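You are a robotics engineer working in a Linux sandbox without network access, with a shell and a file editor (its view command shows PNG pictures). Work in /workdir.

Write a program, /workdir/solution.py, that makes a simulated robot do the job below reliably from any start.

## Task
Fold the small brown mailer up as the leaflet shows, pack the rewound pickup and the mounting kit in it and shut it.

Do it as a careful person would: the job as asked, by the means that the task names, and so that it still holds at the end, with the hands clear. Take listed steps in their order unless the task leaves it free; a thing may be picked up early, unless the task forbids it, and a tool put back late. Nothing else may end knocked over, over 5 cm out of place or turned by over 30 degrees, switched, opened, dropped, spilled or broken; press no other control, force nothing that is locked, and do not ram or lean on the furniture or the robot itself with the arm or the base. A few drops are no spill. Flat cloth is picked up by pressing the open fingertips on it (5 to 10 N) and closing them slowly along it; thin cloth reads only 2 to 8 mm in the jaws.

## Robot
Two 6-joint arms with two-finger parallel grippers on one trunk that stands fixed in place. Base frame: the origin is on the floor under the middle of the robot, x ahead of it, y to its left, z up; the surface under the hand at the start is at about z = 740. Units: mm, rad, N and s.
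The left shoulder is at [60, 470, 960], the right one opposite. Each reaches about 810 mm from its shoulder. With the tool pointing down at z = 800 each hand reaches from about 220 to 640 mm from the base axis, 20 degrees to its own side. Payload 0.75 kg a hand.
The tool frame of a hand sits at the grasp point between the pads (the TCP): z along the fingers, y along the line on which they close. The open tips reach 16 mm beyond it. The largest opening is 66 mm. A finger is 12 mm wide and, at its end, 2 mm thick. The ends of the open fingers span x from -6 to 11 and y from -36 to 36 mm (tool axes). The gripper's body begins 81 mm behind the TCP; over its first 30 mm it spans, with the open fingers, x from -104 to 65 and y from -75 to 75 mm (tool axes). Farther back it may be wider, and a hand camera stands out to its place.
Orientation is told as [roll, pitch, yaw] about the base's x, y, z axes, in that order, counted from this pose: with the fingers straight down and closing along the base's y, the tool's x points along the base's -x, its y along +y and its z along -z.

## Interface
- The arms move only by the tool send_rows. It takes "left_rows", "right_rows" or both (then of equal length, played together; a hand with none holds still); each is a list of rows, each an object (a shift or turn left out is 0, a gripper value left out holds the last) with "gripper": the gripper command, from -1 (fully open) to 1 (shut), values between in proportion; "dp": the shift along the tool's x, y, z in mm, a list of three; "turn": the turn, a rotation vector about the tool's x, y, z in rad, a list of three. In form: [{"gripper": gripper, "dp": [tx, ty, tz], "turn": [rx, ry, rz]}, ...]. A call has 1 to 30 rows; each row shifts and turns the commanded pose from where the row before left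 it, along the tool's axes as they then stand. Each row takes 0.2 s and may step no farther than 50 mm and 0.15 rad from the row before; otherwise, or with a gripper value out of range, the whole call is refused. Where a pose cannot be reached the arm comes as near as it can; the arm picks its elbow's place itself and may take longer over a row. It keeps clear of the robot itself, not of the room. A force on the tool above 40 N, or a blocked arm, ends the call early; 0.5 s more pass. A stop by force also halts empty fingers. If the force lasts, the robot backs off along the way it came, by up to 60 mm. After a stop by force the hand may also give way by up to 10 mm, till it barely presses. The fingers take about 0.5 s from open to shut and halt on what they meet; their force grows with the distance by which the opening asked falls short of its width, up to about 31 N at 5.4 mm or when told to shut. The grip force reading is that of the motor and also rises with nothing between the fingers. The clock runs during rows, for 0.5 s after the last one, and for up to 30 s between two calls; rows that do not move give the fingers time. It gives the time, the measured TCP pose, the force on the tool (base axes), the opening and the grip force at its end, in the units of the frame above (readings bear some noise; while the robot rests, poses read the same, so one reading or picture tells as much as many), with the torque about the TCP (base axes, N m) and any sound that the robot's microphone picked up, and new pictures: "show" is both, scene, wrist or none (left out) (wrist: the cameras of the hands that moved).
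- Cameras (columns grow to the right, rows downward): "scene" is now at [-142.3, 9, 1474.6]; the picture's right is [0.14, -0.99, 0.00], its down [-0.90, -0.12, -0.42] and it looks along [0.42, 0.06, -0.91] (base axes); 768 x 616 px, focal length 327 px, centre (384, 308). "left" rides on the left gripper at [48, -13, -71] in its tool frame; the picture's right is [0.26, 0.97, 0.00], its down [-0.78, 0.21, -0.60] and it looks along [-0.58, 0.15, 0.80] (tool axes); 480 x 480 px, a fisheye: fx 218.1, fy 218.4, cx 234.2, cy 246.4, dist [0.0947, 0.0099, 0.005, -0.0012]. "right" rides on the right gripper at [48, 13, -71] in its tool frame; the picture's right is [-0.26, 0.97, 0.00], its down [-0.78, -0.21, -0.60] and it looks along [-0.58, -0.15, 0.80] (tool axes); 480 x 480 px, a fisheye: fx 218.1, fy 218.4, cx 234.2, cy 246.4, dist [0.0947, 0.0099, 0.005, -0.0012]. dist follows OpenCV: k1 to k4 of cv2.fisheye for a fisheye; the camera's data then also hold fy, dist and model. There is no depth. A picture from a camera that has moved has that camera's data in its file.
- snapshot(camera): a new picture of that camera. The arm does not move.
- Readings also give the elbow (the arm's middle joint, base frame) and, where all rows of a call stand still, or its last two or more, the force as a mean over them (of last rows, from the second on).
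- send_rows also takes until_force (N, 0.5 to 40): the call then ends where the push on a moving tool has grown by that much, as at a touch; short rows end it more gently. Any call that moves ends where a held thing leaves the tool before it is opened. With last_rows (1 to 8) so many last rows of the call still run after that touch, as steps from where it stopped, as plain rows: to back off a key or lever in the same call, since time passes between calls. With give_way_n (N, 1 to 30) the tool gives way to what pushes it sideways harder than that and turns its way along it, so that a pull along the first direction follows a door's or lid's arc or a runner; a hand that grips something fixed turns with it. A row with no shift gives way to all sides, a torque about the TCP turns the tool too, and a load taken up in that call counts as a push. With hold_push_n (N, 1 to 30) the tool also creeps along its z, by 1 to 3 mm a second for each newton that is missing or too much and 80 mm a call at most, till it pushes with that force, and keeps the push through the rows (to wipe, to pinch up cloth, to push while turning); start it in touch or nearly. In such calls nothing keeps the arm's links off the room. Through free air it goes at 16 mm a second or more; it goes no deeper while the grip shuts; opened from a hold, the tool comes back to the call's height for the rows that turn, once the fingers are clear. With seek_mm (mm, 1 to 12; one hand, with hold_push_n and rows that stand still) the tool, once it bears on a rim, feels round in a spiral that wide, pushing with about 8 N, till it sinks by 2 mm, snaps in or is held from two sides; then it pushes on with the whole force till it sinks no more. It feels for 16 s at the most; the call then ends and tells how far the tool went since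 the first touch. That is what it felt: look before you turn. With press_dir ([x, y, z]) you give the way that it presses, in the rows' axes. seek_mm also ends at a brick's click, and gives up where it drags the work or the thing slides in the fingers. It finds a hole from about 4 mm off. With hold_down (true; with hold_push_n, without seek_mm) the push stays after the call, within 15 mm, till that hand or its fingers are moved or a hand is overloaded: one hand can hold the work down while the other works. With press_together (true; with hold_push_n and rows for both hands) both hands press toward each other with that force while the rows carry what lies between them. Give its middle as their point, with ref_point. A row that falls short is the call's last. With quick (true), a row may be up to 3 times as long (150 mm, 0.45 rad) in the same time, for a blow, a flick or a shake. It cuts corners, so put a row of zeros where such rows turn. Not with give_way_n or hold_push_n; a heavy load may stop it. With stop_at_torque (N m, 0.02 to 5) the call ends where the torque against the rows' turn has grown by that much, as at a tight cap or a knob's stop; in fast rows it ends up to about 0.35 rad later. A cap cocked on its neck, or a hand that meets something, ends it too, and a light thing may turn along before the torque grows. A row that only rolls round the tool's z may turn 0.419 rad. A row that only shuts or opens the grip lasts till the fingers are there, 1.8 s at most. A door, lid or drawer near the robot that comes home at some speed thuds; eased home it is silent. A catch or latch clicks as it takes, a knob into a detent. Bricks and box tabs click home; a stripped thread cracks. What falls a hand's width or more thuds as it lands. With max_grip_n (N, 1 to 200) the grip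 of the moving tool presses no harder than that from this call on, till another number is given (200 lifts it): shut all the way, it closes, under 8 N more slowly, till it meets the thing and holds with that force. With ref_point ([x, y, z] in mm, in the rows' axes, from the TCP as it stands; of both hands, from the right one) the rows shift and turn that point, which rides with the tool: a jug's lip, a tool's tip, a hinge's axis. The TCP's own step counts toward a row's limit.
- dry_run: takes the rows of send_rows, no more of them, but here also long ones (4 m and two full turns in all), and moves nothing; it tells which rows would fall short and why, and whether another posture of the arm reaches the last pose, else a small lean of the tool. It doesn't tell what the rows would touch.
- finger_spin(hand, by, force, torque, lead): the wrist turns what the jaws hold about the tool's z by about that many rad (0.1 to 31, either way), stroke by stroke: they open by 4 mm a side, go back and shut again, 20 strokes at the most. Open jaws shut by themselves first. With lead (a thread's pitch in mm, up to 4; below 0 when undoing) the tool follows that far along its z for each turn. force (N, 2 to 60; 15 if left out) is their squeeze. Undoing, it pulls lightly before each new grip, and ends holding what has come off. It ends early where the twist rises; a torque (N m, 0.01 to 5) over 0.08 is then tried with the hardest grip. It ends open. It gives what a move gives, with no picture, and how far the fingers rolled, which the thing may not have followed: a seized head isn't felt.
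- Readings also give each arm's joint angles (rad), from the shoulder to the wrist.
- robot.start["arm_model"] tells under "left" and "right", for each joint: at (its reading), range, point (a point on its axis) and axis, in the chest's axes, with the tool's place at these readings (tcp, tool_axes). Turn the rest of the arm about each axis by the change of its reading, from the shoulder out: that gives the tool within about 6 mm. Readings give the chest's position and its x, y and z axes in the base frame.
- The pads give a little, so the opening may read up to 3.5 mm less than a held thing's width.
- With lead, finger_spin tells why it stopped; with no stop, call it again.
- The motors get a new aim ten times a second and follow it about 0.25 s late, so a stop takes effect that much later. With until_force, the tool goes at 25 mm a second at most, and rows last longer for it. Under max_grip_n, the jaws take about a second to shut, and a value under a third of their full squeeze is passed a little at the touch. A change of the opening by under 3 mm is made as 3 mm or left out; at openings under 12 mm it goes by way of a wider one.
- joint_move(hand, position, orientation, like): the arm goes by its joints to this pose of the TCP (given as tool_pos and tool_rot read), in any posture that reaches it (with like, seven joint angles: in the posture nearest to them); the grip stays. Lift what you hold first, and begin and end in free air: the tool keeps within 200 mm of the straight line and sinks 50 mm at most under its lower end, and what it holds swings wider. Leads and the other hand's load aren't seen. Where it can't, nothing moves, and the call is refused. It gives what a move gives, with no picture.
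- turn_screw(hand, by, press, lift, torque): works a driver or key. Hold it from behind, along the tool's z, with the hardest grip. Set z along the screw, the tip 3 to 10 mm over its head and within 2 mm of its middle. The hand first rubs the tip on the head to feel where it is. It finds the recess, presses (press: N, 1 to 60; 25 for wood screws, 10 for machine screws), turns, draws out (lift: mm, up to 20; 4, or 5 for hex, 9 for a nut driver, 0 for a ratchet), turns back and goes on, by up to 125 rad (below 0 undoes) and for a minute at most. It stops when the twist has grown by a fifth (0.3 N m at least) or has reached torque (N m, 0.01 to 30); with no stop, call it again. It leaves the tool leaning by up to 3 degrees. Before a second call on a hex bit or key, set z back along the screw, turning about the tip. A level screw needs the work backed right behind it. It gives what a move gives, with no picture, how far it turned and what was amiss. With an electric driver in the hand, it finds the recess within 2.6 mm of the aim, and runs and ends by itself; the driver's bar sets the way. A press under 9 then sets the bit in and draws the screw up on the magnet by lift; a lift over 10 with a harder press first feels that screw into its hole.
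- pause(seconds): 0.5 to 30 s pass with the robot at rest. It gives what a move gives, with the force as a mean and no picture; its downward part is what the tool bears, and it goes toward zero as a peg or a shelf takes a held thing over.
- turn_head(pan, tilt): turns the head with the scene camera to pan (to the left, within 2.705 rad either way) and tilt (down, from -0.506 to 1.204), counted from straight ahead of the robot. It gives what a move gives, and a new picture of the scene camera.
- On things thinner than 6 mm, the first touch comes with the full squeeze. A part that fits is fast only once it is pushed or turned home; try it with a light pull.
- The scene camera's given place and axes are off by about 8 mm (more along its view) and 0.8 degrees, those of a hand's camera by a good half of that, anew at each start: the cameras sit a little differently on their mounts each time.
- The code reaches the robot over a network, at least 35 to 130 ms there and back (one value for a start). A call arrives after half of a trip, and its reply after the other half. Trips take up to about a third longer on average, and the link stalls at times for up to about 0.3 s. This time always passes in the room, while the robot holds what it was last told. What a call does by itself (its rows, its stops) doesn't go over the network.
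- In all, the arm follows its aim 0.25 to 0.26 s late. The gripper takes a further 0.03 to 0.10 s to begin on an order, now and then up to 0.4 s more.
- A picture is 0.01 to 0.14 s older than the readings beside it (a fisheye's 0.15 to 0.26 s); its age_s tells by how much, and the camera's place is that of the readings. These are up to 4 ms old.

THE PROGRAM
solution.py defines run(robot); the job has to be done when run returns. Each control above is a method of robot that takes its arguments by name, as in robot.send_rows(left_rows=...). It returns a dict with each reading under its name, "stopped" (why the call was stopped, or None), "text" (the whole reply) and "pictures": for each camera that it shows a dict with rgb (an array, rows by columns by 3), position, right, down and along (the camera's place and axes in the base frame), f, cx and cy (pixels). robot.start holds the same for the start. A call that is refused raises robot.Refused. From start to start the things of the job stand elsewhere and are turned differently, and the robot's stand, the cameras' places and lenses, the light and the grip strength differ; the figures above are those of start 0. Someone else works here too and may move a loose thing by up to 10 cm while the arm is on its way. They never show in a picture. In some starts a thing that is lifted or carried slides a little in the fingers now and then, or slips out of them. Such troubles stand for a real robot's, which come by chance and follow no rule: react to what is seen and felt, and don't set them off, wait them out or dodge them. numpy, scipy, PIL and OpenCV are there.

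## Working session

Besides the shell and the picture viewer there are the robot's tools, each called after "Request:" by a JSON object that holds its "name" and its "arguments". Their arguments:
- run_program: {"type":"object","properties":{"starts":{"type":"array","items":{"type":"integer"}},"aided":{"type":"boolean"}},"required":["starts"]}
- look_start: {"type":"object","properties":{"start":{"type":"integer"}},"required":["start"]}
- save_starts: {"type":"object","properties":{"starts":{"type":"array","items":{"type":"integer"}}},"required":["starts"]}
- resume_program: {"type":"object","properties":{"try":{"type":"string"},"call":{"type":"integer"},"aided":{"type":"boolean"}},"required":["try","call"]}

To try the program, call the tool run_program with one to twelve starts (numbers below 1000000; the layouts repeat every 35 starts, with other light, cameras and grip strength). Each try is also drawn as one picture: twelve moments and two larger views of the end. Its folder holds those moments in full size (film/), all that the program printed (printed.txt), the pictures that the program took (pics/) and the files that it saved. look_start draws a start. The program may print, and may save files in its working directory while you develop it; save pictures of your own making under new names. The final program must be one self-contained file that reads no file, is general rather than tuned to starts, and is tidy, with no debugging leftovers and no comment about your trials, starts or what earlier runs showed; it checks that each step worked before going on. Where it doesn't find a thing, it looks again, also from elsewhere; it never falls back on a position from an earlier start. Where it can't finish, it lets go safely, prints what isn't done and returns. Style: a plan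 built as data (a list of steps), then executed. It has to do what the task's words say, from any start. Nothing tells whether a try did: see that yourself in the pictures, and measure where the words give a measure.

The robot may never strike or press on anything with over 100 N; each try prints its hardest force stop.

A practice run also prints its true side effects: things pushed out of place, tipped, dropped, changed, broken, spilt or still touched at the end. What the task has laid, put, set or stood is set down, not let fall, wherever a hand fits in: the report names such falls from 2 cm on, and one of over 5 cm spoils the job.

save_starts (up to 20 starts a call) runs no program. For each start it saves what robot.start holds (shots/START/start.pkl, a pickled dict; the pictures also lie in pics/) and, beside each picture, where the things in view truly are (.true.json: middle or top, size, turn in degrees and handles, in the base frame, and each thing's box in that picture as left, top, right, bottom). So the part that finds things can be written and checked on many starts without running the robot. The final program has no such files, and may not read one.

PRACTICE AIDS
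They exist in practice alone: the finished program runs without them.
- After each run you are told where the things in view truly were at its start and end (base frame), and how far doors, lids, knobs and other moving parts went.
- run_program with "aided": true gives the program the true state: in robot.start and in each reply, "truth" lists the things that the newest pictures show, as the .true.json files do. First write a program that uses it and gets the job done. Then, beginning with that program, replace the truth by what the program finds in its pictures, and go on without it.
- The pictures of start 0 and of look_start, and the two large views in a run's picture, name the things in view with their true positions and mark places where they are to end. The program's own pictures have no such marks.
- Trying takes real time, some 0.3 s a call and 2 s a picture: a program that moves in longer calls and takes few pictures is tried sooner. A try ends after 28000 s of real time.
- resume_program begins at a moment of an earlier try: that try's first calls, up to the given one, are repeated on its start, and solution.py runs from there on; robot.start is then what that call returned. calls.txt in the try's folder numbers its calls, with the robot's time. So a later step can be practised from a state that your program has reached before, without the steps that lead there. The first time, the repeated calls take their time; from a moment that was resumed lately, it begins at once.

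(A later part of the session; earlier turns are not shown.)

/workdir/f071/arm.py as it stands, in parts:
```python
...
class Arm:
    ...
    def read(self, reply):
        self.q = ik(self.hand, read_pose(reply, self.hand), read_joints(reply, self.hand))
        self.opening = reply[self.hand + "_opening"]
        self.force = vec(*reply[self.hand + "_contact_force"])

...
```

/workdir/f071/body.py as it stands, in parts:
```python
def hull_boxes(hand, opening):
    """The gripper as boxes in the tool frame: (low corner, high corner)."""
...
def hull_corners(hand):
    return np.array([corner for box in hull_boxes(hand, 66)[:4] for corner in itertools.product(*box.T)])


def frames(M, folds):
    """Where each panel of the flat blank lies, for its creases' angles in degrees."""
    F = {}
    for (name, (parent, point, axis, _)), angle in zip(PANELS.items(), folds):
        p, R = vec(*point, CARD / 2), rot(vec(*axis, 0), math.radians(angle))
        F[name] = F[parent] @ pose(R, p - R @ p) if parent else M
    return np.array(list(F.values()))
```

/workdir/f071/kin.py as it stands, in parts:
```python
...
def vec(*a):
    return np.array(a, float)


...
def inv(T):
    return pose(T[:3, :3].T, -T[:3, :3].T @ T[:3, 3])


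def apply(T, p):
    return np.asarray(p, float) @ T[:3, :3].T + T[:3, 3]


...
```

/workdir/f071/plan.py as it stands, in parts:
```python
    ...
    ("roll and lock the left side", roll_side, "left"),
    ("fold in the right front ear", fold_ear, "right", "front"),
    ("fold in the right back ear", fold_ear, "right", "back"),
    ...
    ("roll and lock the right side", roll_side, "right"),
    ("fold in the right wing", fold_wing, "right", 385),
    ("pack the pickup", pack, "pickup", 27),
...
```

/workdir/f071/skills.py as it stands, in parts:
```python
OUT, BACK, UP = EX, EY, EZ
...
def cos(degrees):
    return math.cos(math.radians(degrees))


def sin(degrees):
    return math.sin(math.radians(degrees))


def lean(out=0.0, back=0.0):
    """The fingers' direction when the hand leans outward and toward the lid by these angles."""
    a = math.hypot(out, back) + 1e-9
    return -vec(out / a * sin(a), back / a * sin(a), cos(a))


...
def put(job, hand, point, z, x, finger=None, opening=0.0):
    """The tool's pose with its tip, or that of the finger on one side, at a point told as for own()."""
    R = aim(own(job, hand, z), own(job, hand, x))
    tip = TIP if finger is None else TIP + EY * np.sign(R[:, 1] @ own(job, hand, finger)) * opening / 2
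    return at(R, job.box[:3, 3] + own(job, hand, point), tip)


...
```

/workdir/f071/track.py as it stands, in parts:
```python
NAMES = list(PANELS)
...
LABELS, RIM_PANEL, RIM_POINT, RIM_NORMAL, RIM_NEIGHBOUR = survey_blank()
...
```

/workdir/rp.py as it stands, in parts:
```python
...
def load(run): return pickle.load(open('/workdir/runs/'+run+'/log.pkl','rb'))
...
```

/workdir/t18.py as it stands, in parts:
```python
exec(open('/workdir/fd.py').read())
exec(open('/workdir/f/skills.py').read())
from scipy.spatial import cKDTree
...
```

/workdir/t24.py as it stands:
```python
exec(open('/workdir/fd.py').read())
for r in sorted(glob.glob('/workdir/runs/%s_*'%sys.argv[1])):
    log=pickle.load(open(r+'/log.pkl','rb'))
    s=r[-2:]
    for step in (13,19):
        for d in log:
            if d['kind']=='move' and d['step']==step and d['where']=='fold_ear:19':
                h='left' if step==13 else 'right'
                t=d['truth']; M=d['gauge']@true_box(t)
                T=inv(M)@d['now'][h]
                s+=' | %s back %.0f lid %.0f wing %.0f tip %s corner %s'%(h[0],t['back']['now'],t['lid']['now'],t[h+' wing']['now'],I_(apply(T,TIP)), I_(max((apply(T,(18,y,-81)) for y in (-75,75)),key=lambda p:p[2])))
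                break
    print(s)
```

```bash
cd /workdir && ./sh_ 071_start95 515 590 170; echo; ./sh_ 071_start89 520 560 170
```

```text
  515 slide_box:6 l at -39 -51 52 err 0 -0 -0 F 3 -2 7 op 2 | | 385 1 -89 
  516 ready:5 r at 192 -9 120 err 1 1 0 F -8 12 -3 op 0 | | 385 1 -90 
  517 let_go:3 l at -38 -51 51 err -1 -0 -0 F -2 -3 -2 op 2 | | 385 2 -90 
  518 let_go:4 l at -38 -49 52 err -1 2 1 F 4 2 -4 op 13 | | 385 2 -90 
  519 let_go:5 l at -108 -48 144 err 0 3 1 F 9 10 -7 op 13 | | 385 2 -90 
  520 park:3 l at -477 -53 192 err 1 3 2 F -1 13 -1 op 66 | | 385 2 -90 
L 523 pack:8 sr share 0.97 off 0.2 -0.5 0.4° lt 73/82~3 rw 99/90~1 rt 86/80~3
  524 park:3 r at 482 -53 191 err 0 1 1 F -1 12 -2 op 66 | | 385 2 -90 
S 526 find:5 pickup scene fit 0.73 at 440 -344 74 off -4 3 -0 age 0
  527 grasp:13 r at 348 56 89 err 1 1 1 F 2 -11 4 op 44 | | 385 2 -90 
S 529 grasp:14 pickup right fit 0.89 at 441 -345 74 off -2 2 -0 age 0
  530 grasp:17 r at 348 56 16 err 1 -1 -0 F -0 2 4 op 40 | | 385 2 -90 
  531 grasp:18 r at 347 59 10 err -0 2 6 F 5 -12 18 op 41 | | 385 2 -90 
  532 grasp:22 r at 347 56 14 err 0 -1 -1 F -2 12 -10 op 40 | | 385 2 -90 
  533 grasp:23 r at 347 56 15 err -0 -1 0 F -1 11 -8 op 40 | | 385 2 -90 
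  534 grasp:25 r at 346 56 15 err -0 -2 1 F -1 3 -2 op 17 | | 385 2 -90 
  535 carry:1 r at 349 58 89 err 2 1 -1 F -1 -0 -10 op 17 | | 385 2 -90 
!! 536 carry:1  24 (right hand): the held thing left the tool []
  536 carry:1 r at 258 14 77 err 128 59 -13 F 0 -3 -0 op 0 | | 385 2 -90 
  537 recover:12 l at -479 -57 191 err -1 -1 1 F -2 12 3 op 66 | | 385 2 -90 
  538 carry:1 r at 131 -44 90 err 1 0 -0 F 10 -5 4 op 0 | | 385 2 -90 
XX 538 the pickup slipped out
  544 release:2 r at 130 -44 90 err -0 1 -0 F -3 0 1 op 27 | | 385 2 -90 
  545 release:3 r at 130 -45 114 err -0 -0 -1 F 0 2 -9 op 27 | | 385 2 -90 
  547 ready:5 r at 191 -9 119 err 1 -0 -1 F -6 8 -4 op 27 | | 385 2 -90 
L 550 pack:8 sr share 0.97 off -0.3 -0.6 0.2° lt 71/82~3 li 107/98~3 rw 99/90~1 rt 86/80~3
  551 pack:11 r at 129 -44 90 err -1 1 -0 F 7 -3 4 op 40 | | 385 2 -90 
  552 pack:12 r at 26 1 86 err -0 1 0 F 16 -9 1 op 40 | | 385 2 -90 
S 554 peer_into_box:2 pickup right fit 0.43 at 400 -35 20 off -67 180 -82 age 0
  555 leave_box:5 r at 130 -45 89 err 1 -0 -1 F -12 7 -4 op 40 | | 385 2 -90 
  556 park:3 r at 374 -1 156 err -108 53 -34 F -5 11 -3 op 66 | | 385 2 -90 
S 559 find:5 pickup scene fit 0.49 at 387 -22 17 off -80 192 -85 age 0
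  560 overview:3 r at 321 7 160 err -1 1 -0 F 3 -11 1 op 66 | | 385 2 -90 
S 562 find:5 pickup right fit 0.47 at 408 -8 1 off -58 207 79 age 0
XX 562 the pickup wasn't found
  569 ready:5 r at 189 -10 120 err -0 0 -0 F 6 -8 2 op 66 | | 385 2 -90 
L 572 pack:8 sr share 0.97 off -0.5 -0.5 0.2° lt 69/82~3 li 109/98~3 rw 98/90~1 rt 87/80~3
  573 pack:11 r at 128 -44 90 err -2 1 -0 F 10 -5 2 op 40 | | 385 2 -90 
  574 pack:12 r at 26 0 87 err -1 1 1 F 16 -8 1 op 40 | | 385 2 -90 
S 576 peer_into_box:2 pickup right fit 0.41 at 399 -33 23 off -68 181 -79 age 0
  577 leave_box:5 r at 129 -45 89 err -1 0 -1 F -13 7 -5 op 40 | | 385 2 -90 
  578 park:3 r at 374 -1 157 err -108 53 -33 F -4 11 -4 op 66 | | 385 2 -90 
S 581 find:5 pickup scene fit 0.49 at 386 -22 16 off -80 192 -86 age 0
  582 overview:3 r at 321 7 160 err -1 1 0 F 3 -11 1 op 66 | | 385 2 -90 
S 584 find:5 pickup right fit 0.48 at 449 -306 -18 off -18 -91 60 age 0
XX 584 the pickup wasn't found

L 521 pack:8 sr share 0.98 off 0.2 -0.6 -0.1° lt 70/83~3 rw 100/91~1
  522 park:3 r at 480 -55 191 err -1 -1 1 F -1 12 -1 op 66 | | 384 1 -90 
S 524 find:5 kit scene fit 0.46 at 365 -365 -60 off -1 4 1 age 0
  525 grasp:13 r at 411 -26 118 err 45 -7 30 F -1 3 6 op 66 | | 384 1 -90 
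S 528 grasp:14 kit right fit 0.58 at 364 -369 -61 off -2 -0 0 age 0
  529 grasp:17 r at 371 -22 16 err 0 -3 0 F -2 1 6 op 62 | | 384 2 -90 
  530 grasp:18 r at 371 -21 11 err 0 -1 7 F 4 -14 26 op 63 | | 384 2 -90 
  531 grasp:22 r at 370 -20 14 err -1 -0 1 F -2 3 -9 op 62 | | 384 2 -90 
  532 grasp:25 r at 371 -20 16 err 1 0 3 F -2 2 -1 op 39 | | 384 2 -90 
!! 533 carry:1  5 (right hand): the held thing left the tool []
  533 carry:1 r at 368 -21 76 err -3 -2 -12 F -2 3 1 op 25 | | 384 2 -90 
  534 recover:12 l at -480 -55 190 err -2 -1 -0 F -0 4 -2 op 66 | | 384 2 -90 
  535 carry:1 r at 370 -21 87 err -1 -1 -1 F 1 -2 -10 op 0 | | 384 2 -90 
XX 535 the kit slipped out
  541 release:2 r at 369 -20 89 err -1 0 1 F -2 3 -8 op 49 | | 384 1 -90 
  542 release:3 r at 371 -21 112 err 1 -1 -1 F 1 -2 -9 op 49 | | 384 1 -90 
  544 ready:5 r at 191 -11 119 err 0 -0 -1 F 7 -11 1 op 49 | | 384 1 -90 
L 547 pack:8 sr share 0.98 off -0.1 -0.5 -0.1° lt 69/83~3 lfe 81/89~3 li 109/97~3 rw 101/91~1
  548 pack:11 r at 129 -46 90 err -1 -0 0 F 9 -5 2 op 62 | | 384 1 -90 
  549 pack:12 r at -21 -1 86 err 0 -0 0 F 21 -11 -0 op 62 | | 384 1 -90 
S 551 peer_into_box:2 kit right fit 0.15 at 403 -6 -87 off 40 362 -24 age 0
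  552 leave_box:5 r at 129 -46 90 err -1 0 0 F -14 7 -4 op 62 | | 384 1 -90 
  553 park:3 r at 373 0 159 err -108 54 -31 F -6 13 -2 op 66 | | 384 2 -90 
S 556 find:5 kit scene fit 0.46 at 362 -365 -64 off -2 3 -1 age 0
  557 grasp:13 r at 405 -25 113 err 38 -3 25 F 1 -2 4 op 66 | | 384 2 -90 
S 560 grasp:14 kit right fit 0.57 at 361 -368 -63 off -2 0 0 age 0
```

```bash
cd /workdir && cat > t25.py <<'E'
exec(open('/workdir/fd.py').read())
log=pickle.load(open(glob.glob('/workdir/runs/%s'%sys.argv[1])[0]+'/log.pkl','rb'))
ims=[]
for d in log:
    if d['kind']=='shot' and d['n'] in map(int,sys.argv[2:]):
        im=d['pic']['rgb']
        if d['name']=='scene': im=cv2.resize(im[220:460,344:584],(480,480),interpolation=cv2.INTER_CUBIC)
        ims.append(im)
        print(d['n'], d['truth'].get('rewound pickup'), d['truth'].get('mounting kit'))
rows=[np.hstack(ims[i:i+3]+[ims[0]*0]*(3-len(ims[i:i+3]))) for i in range(0,len(ims),3)]
cv2.imwrite('/workdir/v/p.png',np.vstack(rows)[...,::-1])
E
python3 t25.py 071_start95 526 529 554 559 562 584; cat f/track.py | sed -n 1,140p
```

```text
526 {'name': 'rewound pickup', 'centre': [446.0, -342.0, 756.0], 'size': [84.0, 22.0, 17.0], 'yaw': 74.0, 'tilt': 0, 'foot_top_z': [748.0, 765.0], 'call': 526} {'name': 'mounting kit', 'centre': [367.0, -321.0, 756.0], 'size': [56.0, 40.0, 16.0], 'yaw': 74.0, 'tilt': 0, 'foot_top_z': [748.0, 764.0], 'call': 526}
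529 {'name': 'rewound pickup', 'centre': [446.0, -342.0, 756.0], 'size': [84.0, 22.0, 17.0], 'yaw': 74.0, 'tilt': 0, 'foot_top_z': [748.0, 765.0], 'call': 529} {'name': 'mounting kit', 'centre': [367.0, -321.0, 756.0], 'size': [56.0, 40.0, 16.0], 'yaw': 74.0, 'tilt': 0, 'foot_top_z': [748.0, 764.0], 'call': 529}
554 {'name': 'rewound pickup', 'centre': [469.0, -209.0, 748.0], 'size': [84.0, 22.0, 17.0], 'yaw': 102.0, 'tilt': 180, 'foot_top_z': [740.0, 757.0], 'call': 554} {'name': 'mounting kit', 'centre': [367.0, -321.0, 756.0], 'size': [56.0, 40.0, 16.0], 'yaw': 74.0, 'tilt': 0, 'foot_top_z': [748.0, 764.0], 'call': 554}
559 {'name': 'rewound pickup', 'centre': [469.0, -209.0, 748.0], 'size': [84.0, 22.0, 17.0], 'yaw': 102.0, 'tilt': 180, 'foot_top_z': [740.0, 757.0], 'call': 559} {'name': 'mounting kit', 'centre': [367.0, -321.0, 756.0], 'size': [56.0, 40.0, 16.0], 'yaw': 74.0, 'tilt': 0, 'foot_top_z': [748.0, 764.0], 'call': 559}
562 {'name': 'rewound pickup', 'centre': [469.0, -209.0, 748.0], 'size': [84.0, 22.0, 17.0], 'yaw': 102.0, 'tilt': 180, 'foot_top_z': [740.0, 757.0], 'call': 562} {'name': 'mounting kit', 'centre': [367.0, -321.0, 756.0], 'size': [56.0, 40.0, 16.0], 'yaw': 74.0, 'tilt': 0, 'foot_top_z': [748.0, 764.0], 'call': 562}
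584 {'name': 'rewound pickup', 'centre': [469.0, -209.0, 748.0], 'size': [84.0, 22.0, 17.0], 'yaw': 102.0, 'tilt': 180, 'foot_top_z': [740.0, 757.0], 'call': 584} {'name': 'mounting kit', 'centre': [367.0, -321.0, 756.0], 'size': [56.0, 40.0, 16.0], 'yaw': 74.0, 'tilt': 0, 'foot_top_z': [748.0, 764.0], 'call': 584}


NAMES = list(PANELS)
MAP_CORNER = vec(-220.0, -130.0)


def survey_blank():
    """A map of the panels (1 mm), and for points along their outlines: panel, place, outward normal, neighbour."""
    labels, rows = np.full((420, 440), 255, np.uint8), []
    for k, (_, _, _, outline) in enumerate(PANELS.values()):
        cv2.fillPoly(labels, [np.int32(np.round((np.array(outline) - MAP_CORNER) * 16))], k, shift=4)
    for k, (_, _, _, outline) in enumerate(PANELS.values()):
        corners = np.c_[outline, np.full(len(outline), CARD / 2)]
        for a, b in zip(corners, np.roll(corners, -1, 0)):
            normal, count = np.cross(unit(b - a), EZ), max(1, round(np.linalg.norm(b - a) / 6))
            for t in (np.arange(count) + 0.5) / count:
                p = a + (b - a) * t
                column, row = np.int32(np.round((p + normal * 1.5)[:2] - MAP_CORNER))
                rows.append((k, p, normal, labels[row, column] if labels[row, column] < 255 else k))
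    return (labels, *map(np.array, zip(*rows)))


LABELS, RIM_PANEL, RIM_POINT, RIM_NORMAL, RIM_NEIGHBOUR = survey_blank()
RIM_CREASE = RIM_NEIGHBOUR != RIM_PANEL


def lineage(name):
    return [name] + lineage(PANELS[name][0]) if name else []


CARRIES = np.array([[hinge in lineage(name) for hinge in NAMES] for name in NAMES], float)


def panel_depths(F, eye, points):
    """Where the ray from the eye through each point meets each panel: 1 is at the point, inf is nowhere."""
    back = np.linalg.inv(F)
    start = back[:, :3, :3] @ eye + back[:, :3, 3]
    way = (points - eye) @ back[:, :3, :3].transpose(0, 2, 1)
    t = (CARD / 2 - start[:, 2:]) / (way[..., 2] + 1e-9)
    cell = np.clip(start[:, None, :2] + t[..., None] * way[..., :2] - MAP_CORNER + 0.5, 0, 419).astype(int)
    return np.where((LABELS[cell[..., 1], cell[..., 0]] == np.arange(len(F))[:, None]) & (t > 0), t, np.inf)


def behind_boxes(boxes, eye, points):
    with np.errstate(divide="ignore", invalid="ignore"):
        t = (boxes[:, :, None] - eye) / (points - eye)
    enter, leave = t.min(1).max(-1), t.max(1).min(-1)
    return ((enter < leave) & (enter > 0) & (enter < 1)).any(0)


class Shot(View):
    """A picture as brightness, redness and brownness, with the grippers that may stand in it."""

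    def __init__(self, name, pic, arms):
        View.__init__(self, pic)
        log = np.log(cv2.GaussianBlur(self.rgb.astype(np.float32), (0, 0), 0.7) + 10)
        self.name = name
        self.tones = np.dstack([log[..., 1], log[..., 0] - log[..., 1], log[..., 0] - log[..., 2]])
        self.grippers = [(arm, arm.q.copy(), hull_boxes(arm.hand, arm.opening) + [[-2], [2]]) for arm in arms.values()]
        self.q = arms[name].q.copy() if name in arms else None

    def sample(self, uv):
        uv = uv.astype(np.float32)
        return cv2.remap(self.tones, uv[..., 0], uv[..., 1], cv2.INTER_LINEAR)

    def hidden(self, C, points):
        hidden = np.zeros(len(points), bool)
        for arm, q, boxes in self.grippers:
            back = arm.mount @ inv(C) if arm.hand == self.name else inv(arm.true_pose(q))
            hidden |= behind_boxes(boxes, apply(back, C[:3, 3]), apply(back, points))
        return hidden


class Rim:
    """The panels' edges that a shot should show, and how much like an edge the picture is across each."""

    def __init__(self, shot, C, F, reach):
        eye, R = C[:3, 3], F[RIM_PANEL, :3, :3]
        point = np.einsum("nij,nj->ni", R, RIM_POINT) + F[RIM_PANEL, :3, 3]
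        out, face = np.einsum("nij,nj->ni", R, RIM_NORMAL), R[..., 2]
        distance = np.linalg.norm(eye - point, axis=1)
        facing = np.sum((eye - point) * face, axis=1) / distance
        inner, outer = (panel_depths(F, eye, point + out * d) for d in (-3, 3))
        own = np.arange(len(F))[:, None] == RIM_PANEL
        inner[own] = outer[own] = np.inf
        beyond = (outer.min(0) - 1) * distance
        level = np.abs(np.sum(F[outer.argmin(0), :3, 2] * face, axis=1)) > 0.9
        uv = shot.project(point, C)
        seen = (inner.min(0) > 1) & ~(level & (beyond < 8)) & shot.within(uv) & ((point - eye) @ C[:3, 2] > 15)
        seen[seen] = ~shot.hidden(C, point[seen])
        point = (point + face * np.sign(facing)[:, None] * CARD / 2 * ~RIM_CREASE[:, None])[seen]
        self.index, self.point, self.uv = np.flatnonzero(seen), point, shot.project(point, C)
        slope = np.stack([shot.project(point + e, C) - self.uv for e in np.eye(3)], axis=-1)
        along = np.einsum("nij,nj->ni", slope, np.cross(face, out)[seen])
        bend = 1 - np.sum(F[RIM_NEIGHBOUR, :3, 2] * face, axis=1)
        clear = np.where(RIM_CREASE, np.clip(0.3 + bend, 0.3, 1), 1)
        self.weight = np.minimum(np.linalg.norm(along, axis=1) * 3, 1) * clear[seen]
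        along /= np.linalg.norm(along, axis=1, keepdims=True) + 1e-9
        across = along[:, ::-1] * (1, -1)
        across *= np.sign(np.einsum("ni,nij,nj->n", across, slope, out[seen]))[:, None]
        self.across, self.slope = across, np.einsum("ni,nij->nj", across, slope)
        self.steps = np.arange(-round(reach * 2), round(reach * 2) + 1) / 2
        self.strength = np.zeros((len(point), len(self.steps)))
        if len(point):
            steps = np.arange(-round(reach * 2) - 6, round(reach * 2) + 7) / 2
            line = self.uv[:, None] + steps[:, None] * across[:, None]
            tones = np.mean([shot.sample(line + along[:, None] * k) for k in (-1.5, 0, 1.5)], axis=0)
            change, inside, outside = tones[:, 8:-4] - tones[:, 4:-8], tones[:, :-12], tones[:, 12:]
            redder = np.clip(change[..., 1], -0.02, 0.2) * np.isinf(beyond[seen])[:, None]
            machine = (outside[..., 2] < 0.4) & (outside[..., 0] < inside[..., 0])
            self.strength = (np.abs(change[..., 0]) / 0.1 + redder / 0.04) * ((inside[..., 2] > 0.45) & ~machine)

    def nearest_edges(self, spread):
        """For each point the likeliest edge: how many pixels outward it lies, and its strength."""
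        padded = np.pad(self.strength, ((0, 1), (0, 0)))
        peak = self.strength >= cv2.dilate(padded, np.ones((1, 5)))[:-1]
        merit = np.log(np.clip(self.strength * peak, 0.01, 6)) - (self.steps / spread[:, None]) ** 2 / 2
        best, rows = np.clip(merit.argmax(1), 1, len(self.steps) - 2), np.arange(len(spread))
        a, b, c = (self.strength[rows, best + k] for k in (-1, 0, 1))
        return self.steps[best] + np.clip((c - a) / (2 * b - a - c + 1e-6), -1, 1) / 4, b

    def merit(self):
        """Above zero where most of the edges are there."""
        closeness = 1 - 0.5 * (self.steps / self.steps[-1]) ** 2
        return self.weight @ ((np.minimum(self.strength / 2.5, 1) * closeness).max(1, initial=0) - 0.45)


def lattice(centre, spans, steps):
    counts = [round(span / step) for span, step in zip(spans, steps)]
    axes = [c + step * np.arange(-n, n + 1) for c, step, n in zip(centre, steps, counts)]
    return np.stack(np.meshgrid(*axes), axis=-1).reshape(-1, len(axes))


def placed(places, points):
    """The points for each place (x, y, yaw) on the table."""
    c, s = np.cos(places[:, 2:]), np.sin(places[:, 2:])
    x, y, z = points.T
    return np.stack([places[:, :1] + c * x - s * y, places[:, 1:2] + s * x + c * y, TABLE + z + 0 * c], axis=-1)
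```

View /workdir/v/p.png

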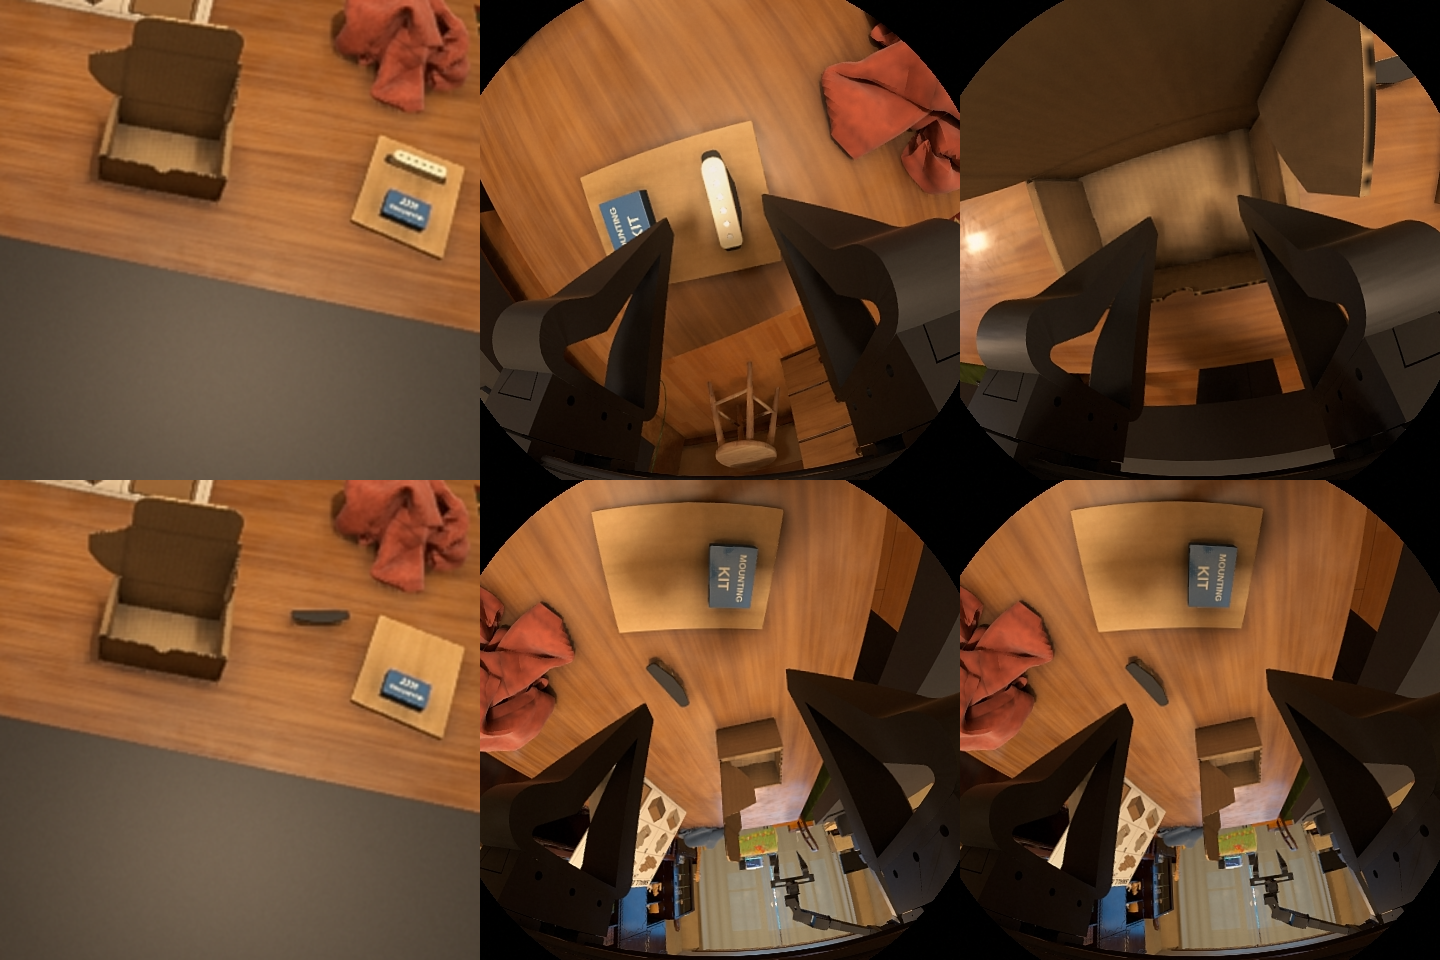

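```bash
cd /workdir && grep -H -A1 -E 'left the tool' runs/*/out.txt | grep -E 'carry|pack' | grep -v '!!' | cut -c1-150; echo; ls runs | awk -F_ '{print $1}' | uniq -c | tail -22 | tr '\n' ' '; sed -n 140,175p f/track.py; sed -n '/^def true_box/,/^I_/p' f/dev.py >> fd.py; python3 t24.py 071; python3 t24.py 068
```

```text
runs/071_start89/out.txt-  533 carry:1 r at 368 -21 76 err -3 -2 -12 F -2 3 1 op 25 | | 384 2 -90 
runs/071_start95/out.txt-  536 carry:1 r at 258 14 77 err 128 59 -13 F 0 -3 -0 op 0 | | 385 2 -90 

      1 050       1 051       1 052       1 053       1 054       4 055       3 056       3 057       1 058      10 059       1 060       1 061       1 062      12 063       1 064       1 065      12 066       1 067      12 068      12 069       2 070      12 071 
def card_cue(inside, outside):
    return np.tanh((outside[..., 1] - inside[..., 1]) / 0.1) * (inside[..., 2] > 0.6)


def search(shot, C, points, normals, cue, centre, reach, turn, coarse, side=0.0):
    """The place (x, y, yaw) where an outline stands out best in a shot, and how well (1 at the best).

    Toward the camera the outline lies lower by side, for the thing's side shows there."""
    radius = np.linalg.norm(points[:, :2], axis=1).max()
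    spans = (*np.broadcast_to(reach, 2), turn)

    def contrast(places, band):
        inside, outside = (placed(places, points + normals * d) for d in (-band, band))
        low = EZ * side * (np.sum((outside - inside) * (C[:3, 3] - inside), axis=-1, keepdims=True) > 0)
        return cue(shot.sample(shot.project(inside - low, C)), shot.sample(shot.project(outside - low, C))).mean(1)

    for step in (coarse, coarse / 3, coarse / 9):
        places = lattice(centre, spans, (step, step, step * 1.5 / radius))
        scores = np.concatenate([contrast(part, max(step * 0.7, 3.0))
                                 for part in np.array_split(places, len(places) // 4000 + 1)])
        centre, spans = places[scores.argmax()], (step * 1.3, step * 1.3, step * 2 / radius)
    return centre, scores.max()


PLACE, FOLDS = slice(0, 3), slice(3, 20)
MOUNT = {"scene": slice(20, 26), "left": slice(26, 32), "right": slice(32, 38)}
SHAKE = {"scene": slice(38, 44), "left": slice(44, 50), "right": slice(50, 56)}
JOINTS = {"left": slice(56, 65), "right": slice(65, 74)}


class Tracker:
    """One estimate of the mailer's place and folds and of the cameras' and arms' errors, kept up from edges."""

    def __init__(self, arms):
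        self.arms = arms
82 | l back 78 lid 0 wing 0 tip -106 80 8 corner -122 95 130 | r back 89 lid 1 wing 0 tip 102 81 12 corner 117 95 134
87 | l back 84 lid 0 wing 0 tip -108 78 13 corner -124 92 135 | r back 89 lid 1 wing 0 tip 105 80 13 corner 121 96 135
89 | l back 85 lid 0 wing 0 tip -108 75 12 corner -124 90 134 | r back 88 lid 1 wing 0 tip 103 79 14 corner 119 94 135
90 | l back 78 lid 0 wing 0 tip -114 92 16 corner -132 105 138 | r back 89 lid 1 wing 0 tip 102 79 13 corner 117 94 135
91 | l back 82 lid 0 wing 0 tip -109 77 14 corner -124 92 135 | r back 89 lid 1 wing 0 tip 102 80 14 corner 117 95 136
92 | l back 83 lid 0 wing -0 tip -107 74 11 corner -123 89 133 | r back 89 lid 1 wing 0 tip 102 79 13 corner 118 94 135
93 | l back 80 lid 0 wing 0 tip -105 79 8 corner -120 94 129 | r back 89 lid 1 wing 0 tip 103 81 13 corner 118 96 135
94 | l back 84 lid 0 wing 0 tip -109 76 13 corner -124 92 134 | r back 89 lid 1 wing 0 tip 101 78 14 corner 116 93 136
95 | l back 80 lid 0 wing 0 tip -107 80 12 corner -122 96 133 | r back 89 lid 1 wing 0 tip 101 80 16 corner 117 95 138
96 | l back 85 lid 0 wing 0 tip -108 80 15 corner -123 95 137 | r back 89 lid 1 wing 0 tip 105 77 13 corner 121 92 134
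97 | l back 81 lid 0 wing -0 tip -106 78 12 corner -121 93 133 | r back 89 lid 1 wing 0 tip 103 79 14 corner 119 93 135
98 | l back 84 lid 0 wing 0 tip -109 75 11 corner -124 90 133 | r back 88 lid 1 wing 0 tip 104 79 13 corner 119 93 135
63 | l back 85 lid -0 wing 0 tip -108 77 14 corner -124 92 135 | r back 89 lid 1 wing 0 tip 101 81 14 corner 116 96 136
64 | l back 82 lid 0 wing -0 tip -107 77 12 corner -123 92 134 | r back 89 lid 1 wing 0 tip 102 80 13 corner 117 94 135
65 | l back 84 lid 0 wing -0 tip -109 73 13 corner -124 88 134 | r back 89 lid 1 wing 0 tip 102 80 15 corner 117 95 136
66 | l back 80 lid 0 wing 0 tip -107 79 10 corner -122 94 132 | r back 89 lid 1 wing 0 tip 101 79 14 corner 116 94 136
68 | l back 80 lid 0 wing -0 tip -105 80 10 corner -121 94 132
69 | l back 74 lid 0 wing 0 tip -114 94 15 corner -130 107 137 | r back 88 lid 1 wing 0 tip 101 80 13 corner 117 95 135
70 | l back 85 lid 0 wing 0 tip -109 77 12 corner -124 92 134 | r back 88 lid 1 wing 0 tip 103 78 12 corner 118 92 133
71 | l back 83 lid 0 wing -0 tip -106 75 12 corner -121 90 134 | r back 89 lid 1 wing 0 tip 102 80 14 corner 117 94 136
72 | l back 84 lid 0 wing -0 tip -106 74 11 corner -122 89 133 | r back 89 lid 1 wing 0 tip 103 80 14 corner 118 94 135
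73 | l back 84 lid 0 wing 0 tip -109 76 10 corner -125 91 132 | r back 89 lid 1 wing 0 tip 104 77 14 corner 119 92 136
74 | l back 74 lid 0 wing 0 tip -115 92 16 corner -132 105 137 | r back 89 lid 1 wing 0 tip 101 81 14 corner 117 97 136
75 | l back 80 lid 0 wing 0 tip -107 79 9 corner -122 94 130 | r back 89 lid 1 wing 0 tip 101 79 15 corner 116 94 136
```

```bash
cd /workdir && ./sh_ 071_start92 575 672 160; echo; ./sh_ 071_start93 550 560 170
```

```text
  575 let_go:4 r at 34 -52 49 err -0 -0 0 F 2 -4 1 op 13 | | 369 15 -90 
  576 let_go:5 r at 103 -50 139 err -2 1 -1 F -8 6 -6 op 13 | | 369 16 -91 
  577 fold_tuck:24 l at -59 -43 107 err 1 -2 -0 F 1 3 5 op 2 | lid=48 | 370 14 -90 
  579 fold_tuck:26 l at -58 -20 154 err -1 -1 -1 F -4 -10 7 op 2 | lid=25 tuck=57 | 373 16 -90 
  580 fold_tuck:27 l at -59 -18 155 err -1 1 -0 F -4 -10 7 op 16 | tuck=52 | 373 16 -90 
  581 fold_tuck:28 l at -117 -18 152 err -1 0 -3 F 5 10 -11 op 16 | | 373 16 -90 
  582 ready:5 r at 188 -16 121 err -2 2 1 F 0 -1 -8 op 13 | | 373 16 -90 
L 586 fold_tuck:30 slr share 0.91 off -0.9 -1.3 -0.1° lfe 79/90~1 lt 73/81~4 li 104/98~4 lw 100/90~2 tuck 60/52~1
  587 shut_lid:17 r at 193 36 107 err -0 -0 -1 F 3 -12 4 op 0 | | 373 16 -90 
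  588 shut_lid:19 r at 22 56 37 err -0 0 -1 F -11 20 -10 op 0 | | 373 16 -91 
L 591 shut_lid:20 sl share 0.91 off 0.7 -1.3 0.3° ri 103/98~3 lt 74/81~4 li 104/98~4 lw 98/90~1
  592 shut_lid:23 l at -103 -8 174 err 0 0 -1 F 1 2 -7 op 41 | | 373 16 -91 
  593 shut_lid:24 l at 26 -11 173 err -1 -3 -2 F -15 -11 -3 op 41 | | 373 16 -91 
  594 shut_lid:29 l at 27 -9 152 err -0 -2 2 F 3 2 8 op 41 | tuck=63 | 373 16 -91 
  595 shut_lid:29 l at 28 -22 126 err 2 -2 3 F 2 1 8 op 41 | lid=40 tuck=75 | 372 15 -90 
  596 shut_lid:29 l at 29 -24 111 err 3 -5 2 F 3 0 8 op 41 | lid=47 tuck=87 | 373 15 -90 
  597 shut_lid:29 l at 30 -19 103 err 5 -4 5 F -5 -8 8 op 39 | lid=50 tuck=104 | 374 14 -89 
  598 shut_lid:29 l at 30 -24 92 err 5 -6 6 F 2 -3 10 op 40 | lid=59 | 374 14 -89 
  599 shut_lid:29 l at 30 -23 92 err 6 -3 14 F 1 -3 20 op 40 | | 375 14 -89 
  600 shut_lid:29 l at 30 -24 92 err 6 8 19 F 11 10 4 op 40 | | 373 14 -89 
  601 shut_lid:30 l at 29 -33 88 err 6 15 21 F 12 13 18 op 61 | front=86 tuck=100 | 373 14 -89 
  602 shut_lid:31 l at 30 -32 87 err 7 16 31 F 3 7 30 op 61 | tuck=97 | 373 14 -89 
  603 shut_lid:32 l at 30 -31 87 err -0 1 0 F -11 -5 11 op 60 | | 373 14 -89 
  605 shut_lid:34 l at 26 -41 123 err 0 0 -3 F -1 1 -9 op 60 | front=89 lid=44 tuck=60 | 367 15 -91 
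  606 ready:5 l at -38 -78 121 err -0 3 1 F 4 14 -2 op 60 | lid=49 ri=98 tuck=56 | 422 139 -113 
  607 let_go:14 r at 298 111 106 err -1 -0 -2 F -8 10 -8 op 0 | | 422 139 -113 
  608 ready:5 r at 313 66 119 err -0 1 -1 F -11 9 -3 op 0 | | 422 139 -113 
L 612 view_lid:4 slr share 0.25 off 140.2 -3.9 29.0° front 94/90~2 lfe 79/89~2 ri 103/98~4 lt 75/82~4 li 105/98~4 lw 98/89~2 lid 90/49~2 tuck 76/56~3
L 612 view_lid:4 slr share 0.83 off 0.6 -0.6 -0.7° front 94/90~1 lfe 81/89~2 lo 96/90~1 ri 103/98~4 lt 73/82~4 li 105/98~4 ro 98/90~1 lw 97/89~1 tuck 64/56~3
XX 612 the lid didn't stay shut
  618 stand_down:8 r at 313 66 120 err -0 0 0 F 0 -0 1 op 0 | | 422 139 -113 
  619 stand_down:9 r at 313 66 120 err -0 0 0 F 2 -3 0 op 18 | | 422 139 -113 
  620 stand_down:10 r at 338 76 204 err 1 0 -1 F -1 -0 -8 op 18 | | 422 139 -113 
  622 ready:5 r at 189 -13 120 err -2 -0 -0 F 11 -1 2 op 18 | | 422 139 -113 
  623 ready:5 l at -150 -72 120 err 2 1 0 F 8 -12 0 op 60 | lid=35 tuck=60 | 444 155 -131 
L 627 view_lid:4 slr share 0.50 off 19.8 -17.6 14.7° front 94/90~1 lfe 82/89~2 lo 98/90~2 ri 103/98~4 lt 73/82~5 li 105/98~5 ro 99/90~1 lw 97/89~2 lid 65/35~1 t
L 627 view_lid:4 slr share 0.83 off 0.7 -0.3 -0.7° front 94/90~1 lfe 82/89~2 lo 96/90~1 lt 73/82~4 rt 75/82~4 li 105/98~4 ro 99/90~1 lw 96/89~2
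  628 shut_lid:17 r at 203 4 112 err 8 -31 4 F -2 -1 5 op 0 | | 444 155 -131 
  630 shut_lid:19 r at 25 56 45 err 0 -1 7 F -4 1 -4 op 0 | | 444 155 -131 
L 633 shut_lid:20 sl share 0.83 off 0.1 -0.1 -0.7° front 94/90~1 lo 96/90~1 lt 72/82~4 rt 72/82~4 li 105/98~4 ro 98/90~1 lw 96/89~2
  634 shut_lid:23 l at -104 -19 157 err 0 1 -1 F 7 -18 -2 op 41 | | 444 156 -131 
  635 shut_lid:24 l at 24 -21 157 err -2 0 -1 F -3 20 -1 op 41 | | 444 156 -131 
  636 shut_lid:29 l at 27 -23 133 err 1 -2 0 F -0 3 6 op 41 | lid=38 tuck=67 | 444 156 -131 
  637 shut_lid:29 l at 27 -19 125 err -0 -0 2 F 1 -14 4 op 41 | tuck=80 | 445 156 -131 
  638 shut_lid:29 l at 27 -20 109 err 0 -2 1 F -3 16 -1 op 41 | lid=47 tuck=95 | 445 156 -131 
  639 shut_lid:29 l at 27 -14 99 err -0 2 1 F 2 -16 2 op 41 | lid=50 tuck=114 | 446 154 -131 
  640 shut_lid:29 l at 27 -17 90 err -0 1 3 F -3 14 1 op 41 | lid=58 | 447 154 -131 
  641 shut_lid:29 l at 27 -17 83 err -0 3 5 F 2 -17 7 op 39 | lid=66 tuck=121 | 448 154 -131 1
  642 shut_lid:29 l at 26 -24 78 err 0 4 5 F -1 17 -2 op 40 | lid=71 tuck=111 | 443 157 -131 
  643 shut_lid:30 l at 26 -34 69 err -1 2 2 F -2 16 -3 op 60 | lid=78 tuck=99 | 437 162 -131 
  644 shut_lid:31 l at 26 -35 58 err -1 2 2 F -1 3 7 op 60 | lid=90 tuck=90 | 437 162 -131 
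  645 shut_lid:32 l at 26 -35 56 err -0 -0 -1 F 1 -6 8 op 60 | | 437 162 -131 
  647 shut_lid:34 l at 27 -36 125 err 1 0 -1 F -1 -1 -9 op 60 | | 436 163 -131 
  648 ready:5 l at -189 -2 119 err 0 -2 -1 F 12 -20 -1 op 60 | | 436 163 -131 
  649 let_go:14 r at 193 49 106 err -1 -0 -2 F -12 0 -7 op 0 | | 436 163 -131 
  650 ready:5 r at 192 -1 120 err 1 -2 -0 F 15 6 0 op 0 | | 436 163 -131 
L 654 view_lid:4 slr share 0.90 off 0.9 -0.4 0.1° lt 75/82~4 rt 73/82~4 li 104/98~4 lw 96/89~3 tuck 62/88~1
  655 park:3 r at 550 347 190 err -1 1 0 F -7 8 -1 op 66 | | 436 163 -131 
S 657 find:5 board scene fit 0.84 at 407 -344 -38 off 1 2 0 age 0
  658 shift_board:18 r at 398 313 56 err -1 -0 1 F 8 -5 4 op 66 | | 436 163 -131 
  659 slide:2 r at 399 314 24 err 0 1 1 F -1 1 5 op 66 | | 436 163 -131 
  660 slide:3 r at 398 315 16 err -1 1 8 F 5 -0 26 op 65 | | 436 163 -131 
  661 slide:7 r at 377 271 16 err 1 6 2 F -4 9 5 op 66 | | 436 163 -131 
  662 slide:7 r at 352 225 16 err -1 9 2 F 10 4 18 op 66 | | 436 163 -131 
  663 slide:7 r at 328 178 16 err -2 11 2 F 11 4 21 op 66 | | 436 163 -131 
  664 slide:8 r at 333 173 77 err 1 1 -1 F 1 -1 -8 op 66 | | 436 163 -131 
  665 park:3 r at 549 346 188 err -2 -0 -2 F -7 9 -1 op 66 | | 436 163 -131 
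S 667 find:5 board scene fit 0.75 at 347 -200 -36 off 1 1 0 age 0
  668 park:3 l at -167 -290 189 err 1 -0 -1 F -8 9 1 op 66 | | 436 163 -131 
L 670 view_lid:4 s share 0.91 off 0.4 -0.9 0.1° lt 77/82~4 rt 74/82~4 li 102/98~5

  550 park:3 r at 480 -61 185 err -1 -1 -5 F 0 13 0 op 66 | | 385 1 -89 
S 552 find:5 kit scene fit 0.62 at 355 -339 -87 off -1 4 0 age 0
  553 grasp:13 r at 339 -34 85 err 0 -1 -3 F 1 3 6 op 66 | | 384 1 -89 
S 555 grasp:14 kit right fit 0.62 at 356 -341 -87 off -0 1 0 age 0
  556 grasp:17 r at 340 -33 13 err -2 -1 -3 F -1 5 6 op 62 | | 384 1 -89 
  557 grasp:18 r at 340 -32 11 err -2 1 7 F 10 -15 35 op 64 | | 384 1 -89 
!! 558 grasp:22  1 (right hand): the force on the tool passed its limit at 40 N (the readings are from after the stop); th []
  558 grasp:22 r at 340 -32 11 err -2 1 -2 F 2 1 4 op 63 | | 384 1 -89 
XX 558 a move was stopped:  1 (right hand): the force on the tool passed its limit at 40 N (the readings are from after the stop)
```

```bash
cd /workdir && cat > t26.py <<'E'
exec(open('/workdir/fd.py').read())
exec(open('/workdir/f/skills.py').read())
class J: box=np.eye(4)
job=J()
def pts(name,F):
    k=NAMES.index(name); return apply(F[k],RIM_POINT[RIM_PANEL==k])
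def dist(T,hand,P,op=0):
    L=apply(inv(T),P); B=hull_boxes(hand,op)
    d=np.maximum(B[:,0,None]-L,L-B[:,1,None])
    D=np.linalg.norm(np.maximum(d,0),axis=-1)+np.minimum(d.max(-1),0)
    return D.min(), D.min(1).argmin()
for back in (89,82,75):
  folds=np.zeros(len(NAMES)); folds[NAMES.index('back')]=back; folds[NAMES.index('front')]=88; folds[NAMES.index('right front ear')]=87
  F=frames(np.eye(4),folds)
  for outs,fw in (((45,45),((30,130),(0,17))),((50,45),((30,130),(0,17))),((52,45),((30,130),(0,17))),((50,50),((30,130),(0,17))),((50,45),((0,130),(5,17)))):
    s=1;hand='right';row=[];low=99
    for angle in (-28,-14,0,15,30,45,60,75,90,110,130,146):
        t = back + np.interp(angle, [10, 50, 110, 140], [0, 5, 5, -2])
        up, inward = vec(0, s * cos(t), sin(t)), vec(0, -s * sin(t), cos(t))
        along, behind = OUT * cos(angle) + inward * sin(angle), OUT * sin(angle) - inward * cos(angle)
        point = vec(80, s * 51.5, 1.5) + up * 13 + along * 35 + behind * (2.5 + 4.5 * abs(cos(angle)))
        T=put(job, hand, point, lean(np.interp(angle,[60,110],outs), -np.interp(angle, *fw)), BACK)
        d,k=dist(T,hand,pts('right wing',F))
        row.append('%.0f(%d)'%(d,k)); low=min(low,apply(T,hull_corners(hand))[:,2].min())
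    print(back,outs,fw,' '.join(row),'low %.0f'%low)
E
python3 t26.py; for r in runs/071_* runs/068_*; do echo "$r $(grep 'shut_lid:29' $r/out.txt | head -7 | sed -E 's/.*err (\S+ \S+ \S+) F.*op [0-9]+ \|(.*)\|.*/[\1 \2]/; s/lid=/l/; s/tuck=/t/' | tr '\n' ' ')"; done | cut -c6-
```

```text
89 (45, 45) ((30, 130), (0, 17)) 5(0) 8(0) 11(0) 12(0) 10(0) 14(0) 19(9) 22(9) 27(9) 30(8) 24(3) 17(3) low 18
89 (50, 45) ((30, 130), (0, 17)) 14(0) 18(0) 21(0) 22(0) 19(0) 20(0) 24(9) 24(9) 27(9) 30(8) 24(3) 17(3) low 15
89 (52, 45) ((30, 130), (0, 17)) 18(0) 22(0) 25(0) 26(0) 23(0) 23(0) 26(9) 25(9) 27(9) 30(8) 24(3) 17(3) low 11
89 (50, 50) ((30, 130), (0, 17)) 14(0) 18(0) 21(0) 22(0) 19(0) 20(0) 24(9) 25(9) 27(9) 30(8) 28(7) 21(8) low 9
89 (50, 45) ((0, 130), (5, 17)) 13(0) 18(0) 21(0) 23(0) 24(0) 28(0) 29(9) 29(9) 31(9) 31(8) 24(3) 17(3) low 12
82 (45, 45) ((30, 130), (0, 17)) 4(0) 8(0) 11(0) 13(0) 18(0) 22(9) 27(9) 32(9) 35(8) 30(3) 22(3) 15(3) low 22
82 (50, 45) ((30, 130), (0, 17)) 14(0) 18(0) 21(0) 22(0) 24(0) 28(9) 30(9) 33(9) 36(8) 30(3) 22(3) 15(3) low 16
82 (52, 45) ((30, 130), (0, 17)) 18(0) 22(0) 25(0) 26(0) 27(0) 30(9) 32(9) 34(9) 36(8) 30(3) 22(3) 15(3) low 12
82 (50, 50) ((30, 130), (0, 17)) 14(0) 18(0) 21(0) 22(0) 24(0) 28(9) 30(9) 34(9) 36(8) 37(7) 30(3) 24(3) low 12
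82 (50, 45) ((0, 130), (5, 17)) 14(0) 19(0) 22(0) 27(0) 32(9) 33(9) 36(9) 38(8) 38(8) 31(3) 22(3) 15(3) low 14
75 (45, 45) ((30, 130), (0, 17)) 4(0) 9(0) 15(0) 22(9) 24(9) 29(9) 36(8) 40(8) 36(3) 30(3) 23(3) 14(3) low 24
75 (50, 45) ((30, 130), (0, 17)) 14(0) 18(0) 23(0) 29(0) 30(9) 33(9) 38(8) 41(8) 39(3) 30(3) 23(3) 14(3) low 13
75 (52, 45) ((30, 130), (0, 17)) 18(0) 22(0) 27(0) 32(0) 33(9) 35(9) 39(8) 41(8) 40(3) 30(3) 23(3) 14(3) low 9
75 (50, 50) ((30, 130), (0, 17)) 14(0) 18(0) 23(0) 29(0) 30(9) 33(9) 38(8) 41(8) 42(7) 37(3) 29(3) 22(3) low 13
75 (50, 45) ((0, 130), (5, 17)) 15(0) 21(0) 27(0) 33(9) 36(8) 39(8) 43(8) 44(7) 42(3) 32(3) 23(3) 14(3) low 11
071_start82 [1 -1 2  l35 ] [2 -2 2  l42 t72 ] [3 -5 3  l48 t87 ] [5 -4 4  l52 t104 ] [4 -5 1  l62 t111 ] [5 -3 7  l65 ] [2 2 3  l74 t102 ] 
071_start87 
071_start89 [-0 1 1  t55 ] [2 -2 2  l42 t71 ] [3 -6 -1  l50 t88 ] [5 -4 3  t105 ] [5 -6 3  l59 ] [5 -5 7  l64 ] !! 673 shut_lid:29 stopped in row 4 (left hand): the held thing left the tool; the commanded pose is now the measured one [] 
071_start90 [1 2 3  l30 t55 ] [2 -2 2  l42 t71 ] [3 -3 5  l47 t88 ] [3 -4 5  l51 t103 ] [4 -2 5  l58 t112 ] [4 -2 8  l62 ] [2 5 6  l70 t104 ] 
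071_start91 [-0 -1 1  l29 t60 ] [1 -3 2  l42 t75 ] [3 -5 2  l48 t89 ] [4 -6 5  l51 t101 ] [4 -5 5  l59 t108 ] [5 -6 7  l66 t105 ] !! 642 shut_lid:29 stopped in row 4 (left hand): the held thing left the tool; the commanded pose is now the measured one [] 
071_start92 [-0 -2 2  t63 ] [2 -2 3  l40 t75 ] [3 -5 2  l47 t87 ] [5 -4 5  l50 t104 ] [5 -6 6  l59 ] [6 -3 14  ] [6 8 19  ] 
071_start93 [1 0 3  t61 ] [3 -3 3  l40 t76 ] [4 -5 1  l47 t91 ] [4 -5 6  t103 ] [4 -5 8  l55 t108 ] [5 -5 8  l64 ] !! 659 shut_lid:29 stopped in row 4 (left hand): the held thing left the tool; the commanded pose is now the measured one [] 
071_start94 [3 -0 1  t64 ] [4 -2 2  l39 t78 ] [5 -3 3  l45 t92 ] [7 -4 3  l51 t103 ] [6 -5 5  l58 t108 ] [7 -6 6  l67 t105 ] !! 659 shut_lid:29 stopped in row 4 (left hand): the held thing left the tool; the commanded pose is now the measured one [] 
071_start95 
071_start96 [1 -1 3  t60 ] [3 -2 4  l39 t77 ] [4 -3 4  l45 t93 ] [4 -4 6  l48 t105 ] [5 -4 8  l55 t112 ] [6 -4 8  l63 ] !! 618 shut_lid:29 stopped in row 1 (left hand): the held thing left the tool; the commanded pose is now the measured one [] 
071_start97 [0 0 3  t60 ] [1 -1 1  l40 t80 ] [2 -3 2  l47 t94 ] [4 -3 5  t109 ] [4 -3 7  l56 t112 ] [5 -4 8  l64 ] [2 3 8  l70 t104 ] 
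071_start98 [1 1 1  t56 ] [2 -2 2  l41 t75 ] [4 -4 2  l47 t91 ] [5 -5 3  l50 t105 ] [5 -4 5  l56 t110 ] [5 -5 6  l64 ] !! 628 shut_lid:29 stopped in row 4 (left hand): the held thing left the tool; the commanded pose is now the measured one [] 
068_start63 [1 -1 0  t63 ] [2 -3 2  l39 t76 ] [3 -4 1  l46 t93 ] [4 -4 2  l51 t107 ] [4 -4 3  l58 t110 ] [5 -4 5  l65 ] !! 613 shut_lid:29 stopped in row 4 (left hand): the held thing left the tool; the commanded pose is now the measured one [] 
068_start64 [-0 -1 2  t63 ] [1 -2 3  l40 t76 ] [2 -4 3  l48 t90 ] [4 -4 5  l51 t103 ] [5 -4 6  l59 t108 ] [5 -5 6  l67 ] !! 717 shut_lid:29 stopped in row 4 (left hand): the held thing left the tool; the commanded pose is now the measured one [] 
068_start65 [0 -1 2  t60 ] [3 -3 2  l41 t75 ] [4 -5 2  l49 t87 ] [5 -4 5  l51 t103 ] [5 -5 7  l59 ] [6 -6 6  l68 ] [1 1 5  l74 ] 
068_start66 [-0 -0 3  l28 t54 ] [2 -2 4  l42 t71 ] [3 -6 3  l49 t86 ] [3 -6 5  t101 ] [4 -5 7  l57 t107 ] [4 -5 8  l64 ] !! 608 shut_lid:29 stopped in row 4 (left hand): the held thing left the tool; the commanded pose is now the measured one [] 
068_start68 
068_start69 [1 0 1  t61 ] [3 -2 1  l41 t76 ] [4 -4 2  l47 t89 ] [5 -4 4  l50 t102 ] [5 -5 5  l58 t105 ] [6 -4 6  l65 ] !! 600 shut_lid:29 stopped in row 2 (left hand): the held thing left the tool; the commanded pose is now the measured one [] 
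068_start70 [-0 0 3  t55 ] [1 -2 1  l42 t74 ] [2 -3 4  l46 t92 ] [4 -4 6  l49 t105 ] [3 -4 6  l56 t110 ] [4 -4 8  l62 ] [1 4 9  l67 t105 ] 
068_start71 [2 -2 0  t65 ] [3 -2 2  l40 t78 ] [4 -4 2  l46 t92 ] [5 -4 3  l51 t107 ] [5 -4 6  l57 t110 ] [6 -4 6  l66 ] !! 666 shut_lid:29 stopped in row 4 (left hand): the held thing left the tool; the commanded pose is now the measured one [] 
068_start72 [0 1 1  t59 ] [1 -4 -1  l42 t77 ] [2 -4 0  l48 t92 ] [5 -3 3  t107 ] [5 -5 4  l57 t110 ] [5 -5 6  l64 rw=88 ] !! 666 shut_lid:29 stopped in row 4 (left hand): the held thing left the tool; the commanded pose is now the measured one [] 
068_start73 [-0 -0 2  l28 t57 ] [2 -1 3  l40 t77 ] [2 -4 2  l46 t92 ] [4 -3 4  t110 ] [3 -3 5  l55 t114 ] [4 -4 7  l63 ] [2 3 7  l68 t105 ] 
068_start74 [-1 5 13  ] [0 6 16  l36 t66 ] [3 2 16  l41 t87 ] [3 2 16  t105 ] [4 -0 17  l50 t110 ] [4 1 17  l53 t113 ] [2 7 18  l58 t106 ] 
068_start75 [-0 -0 3  l28 ] [1 -2 3  l42 t72 ] [3 -4 4  l47 t89 ] [4 -4 4  l51 t106 ] [4 -3 5  l57 t115 ] [4 -2 9  l61 ] [2 3 8  l69 t104 ] 
```

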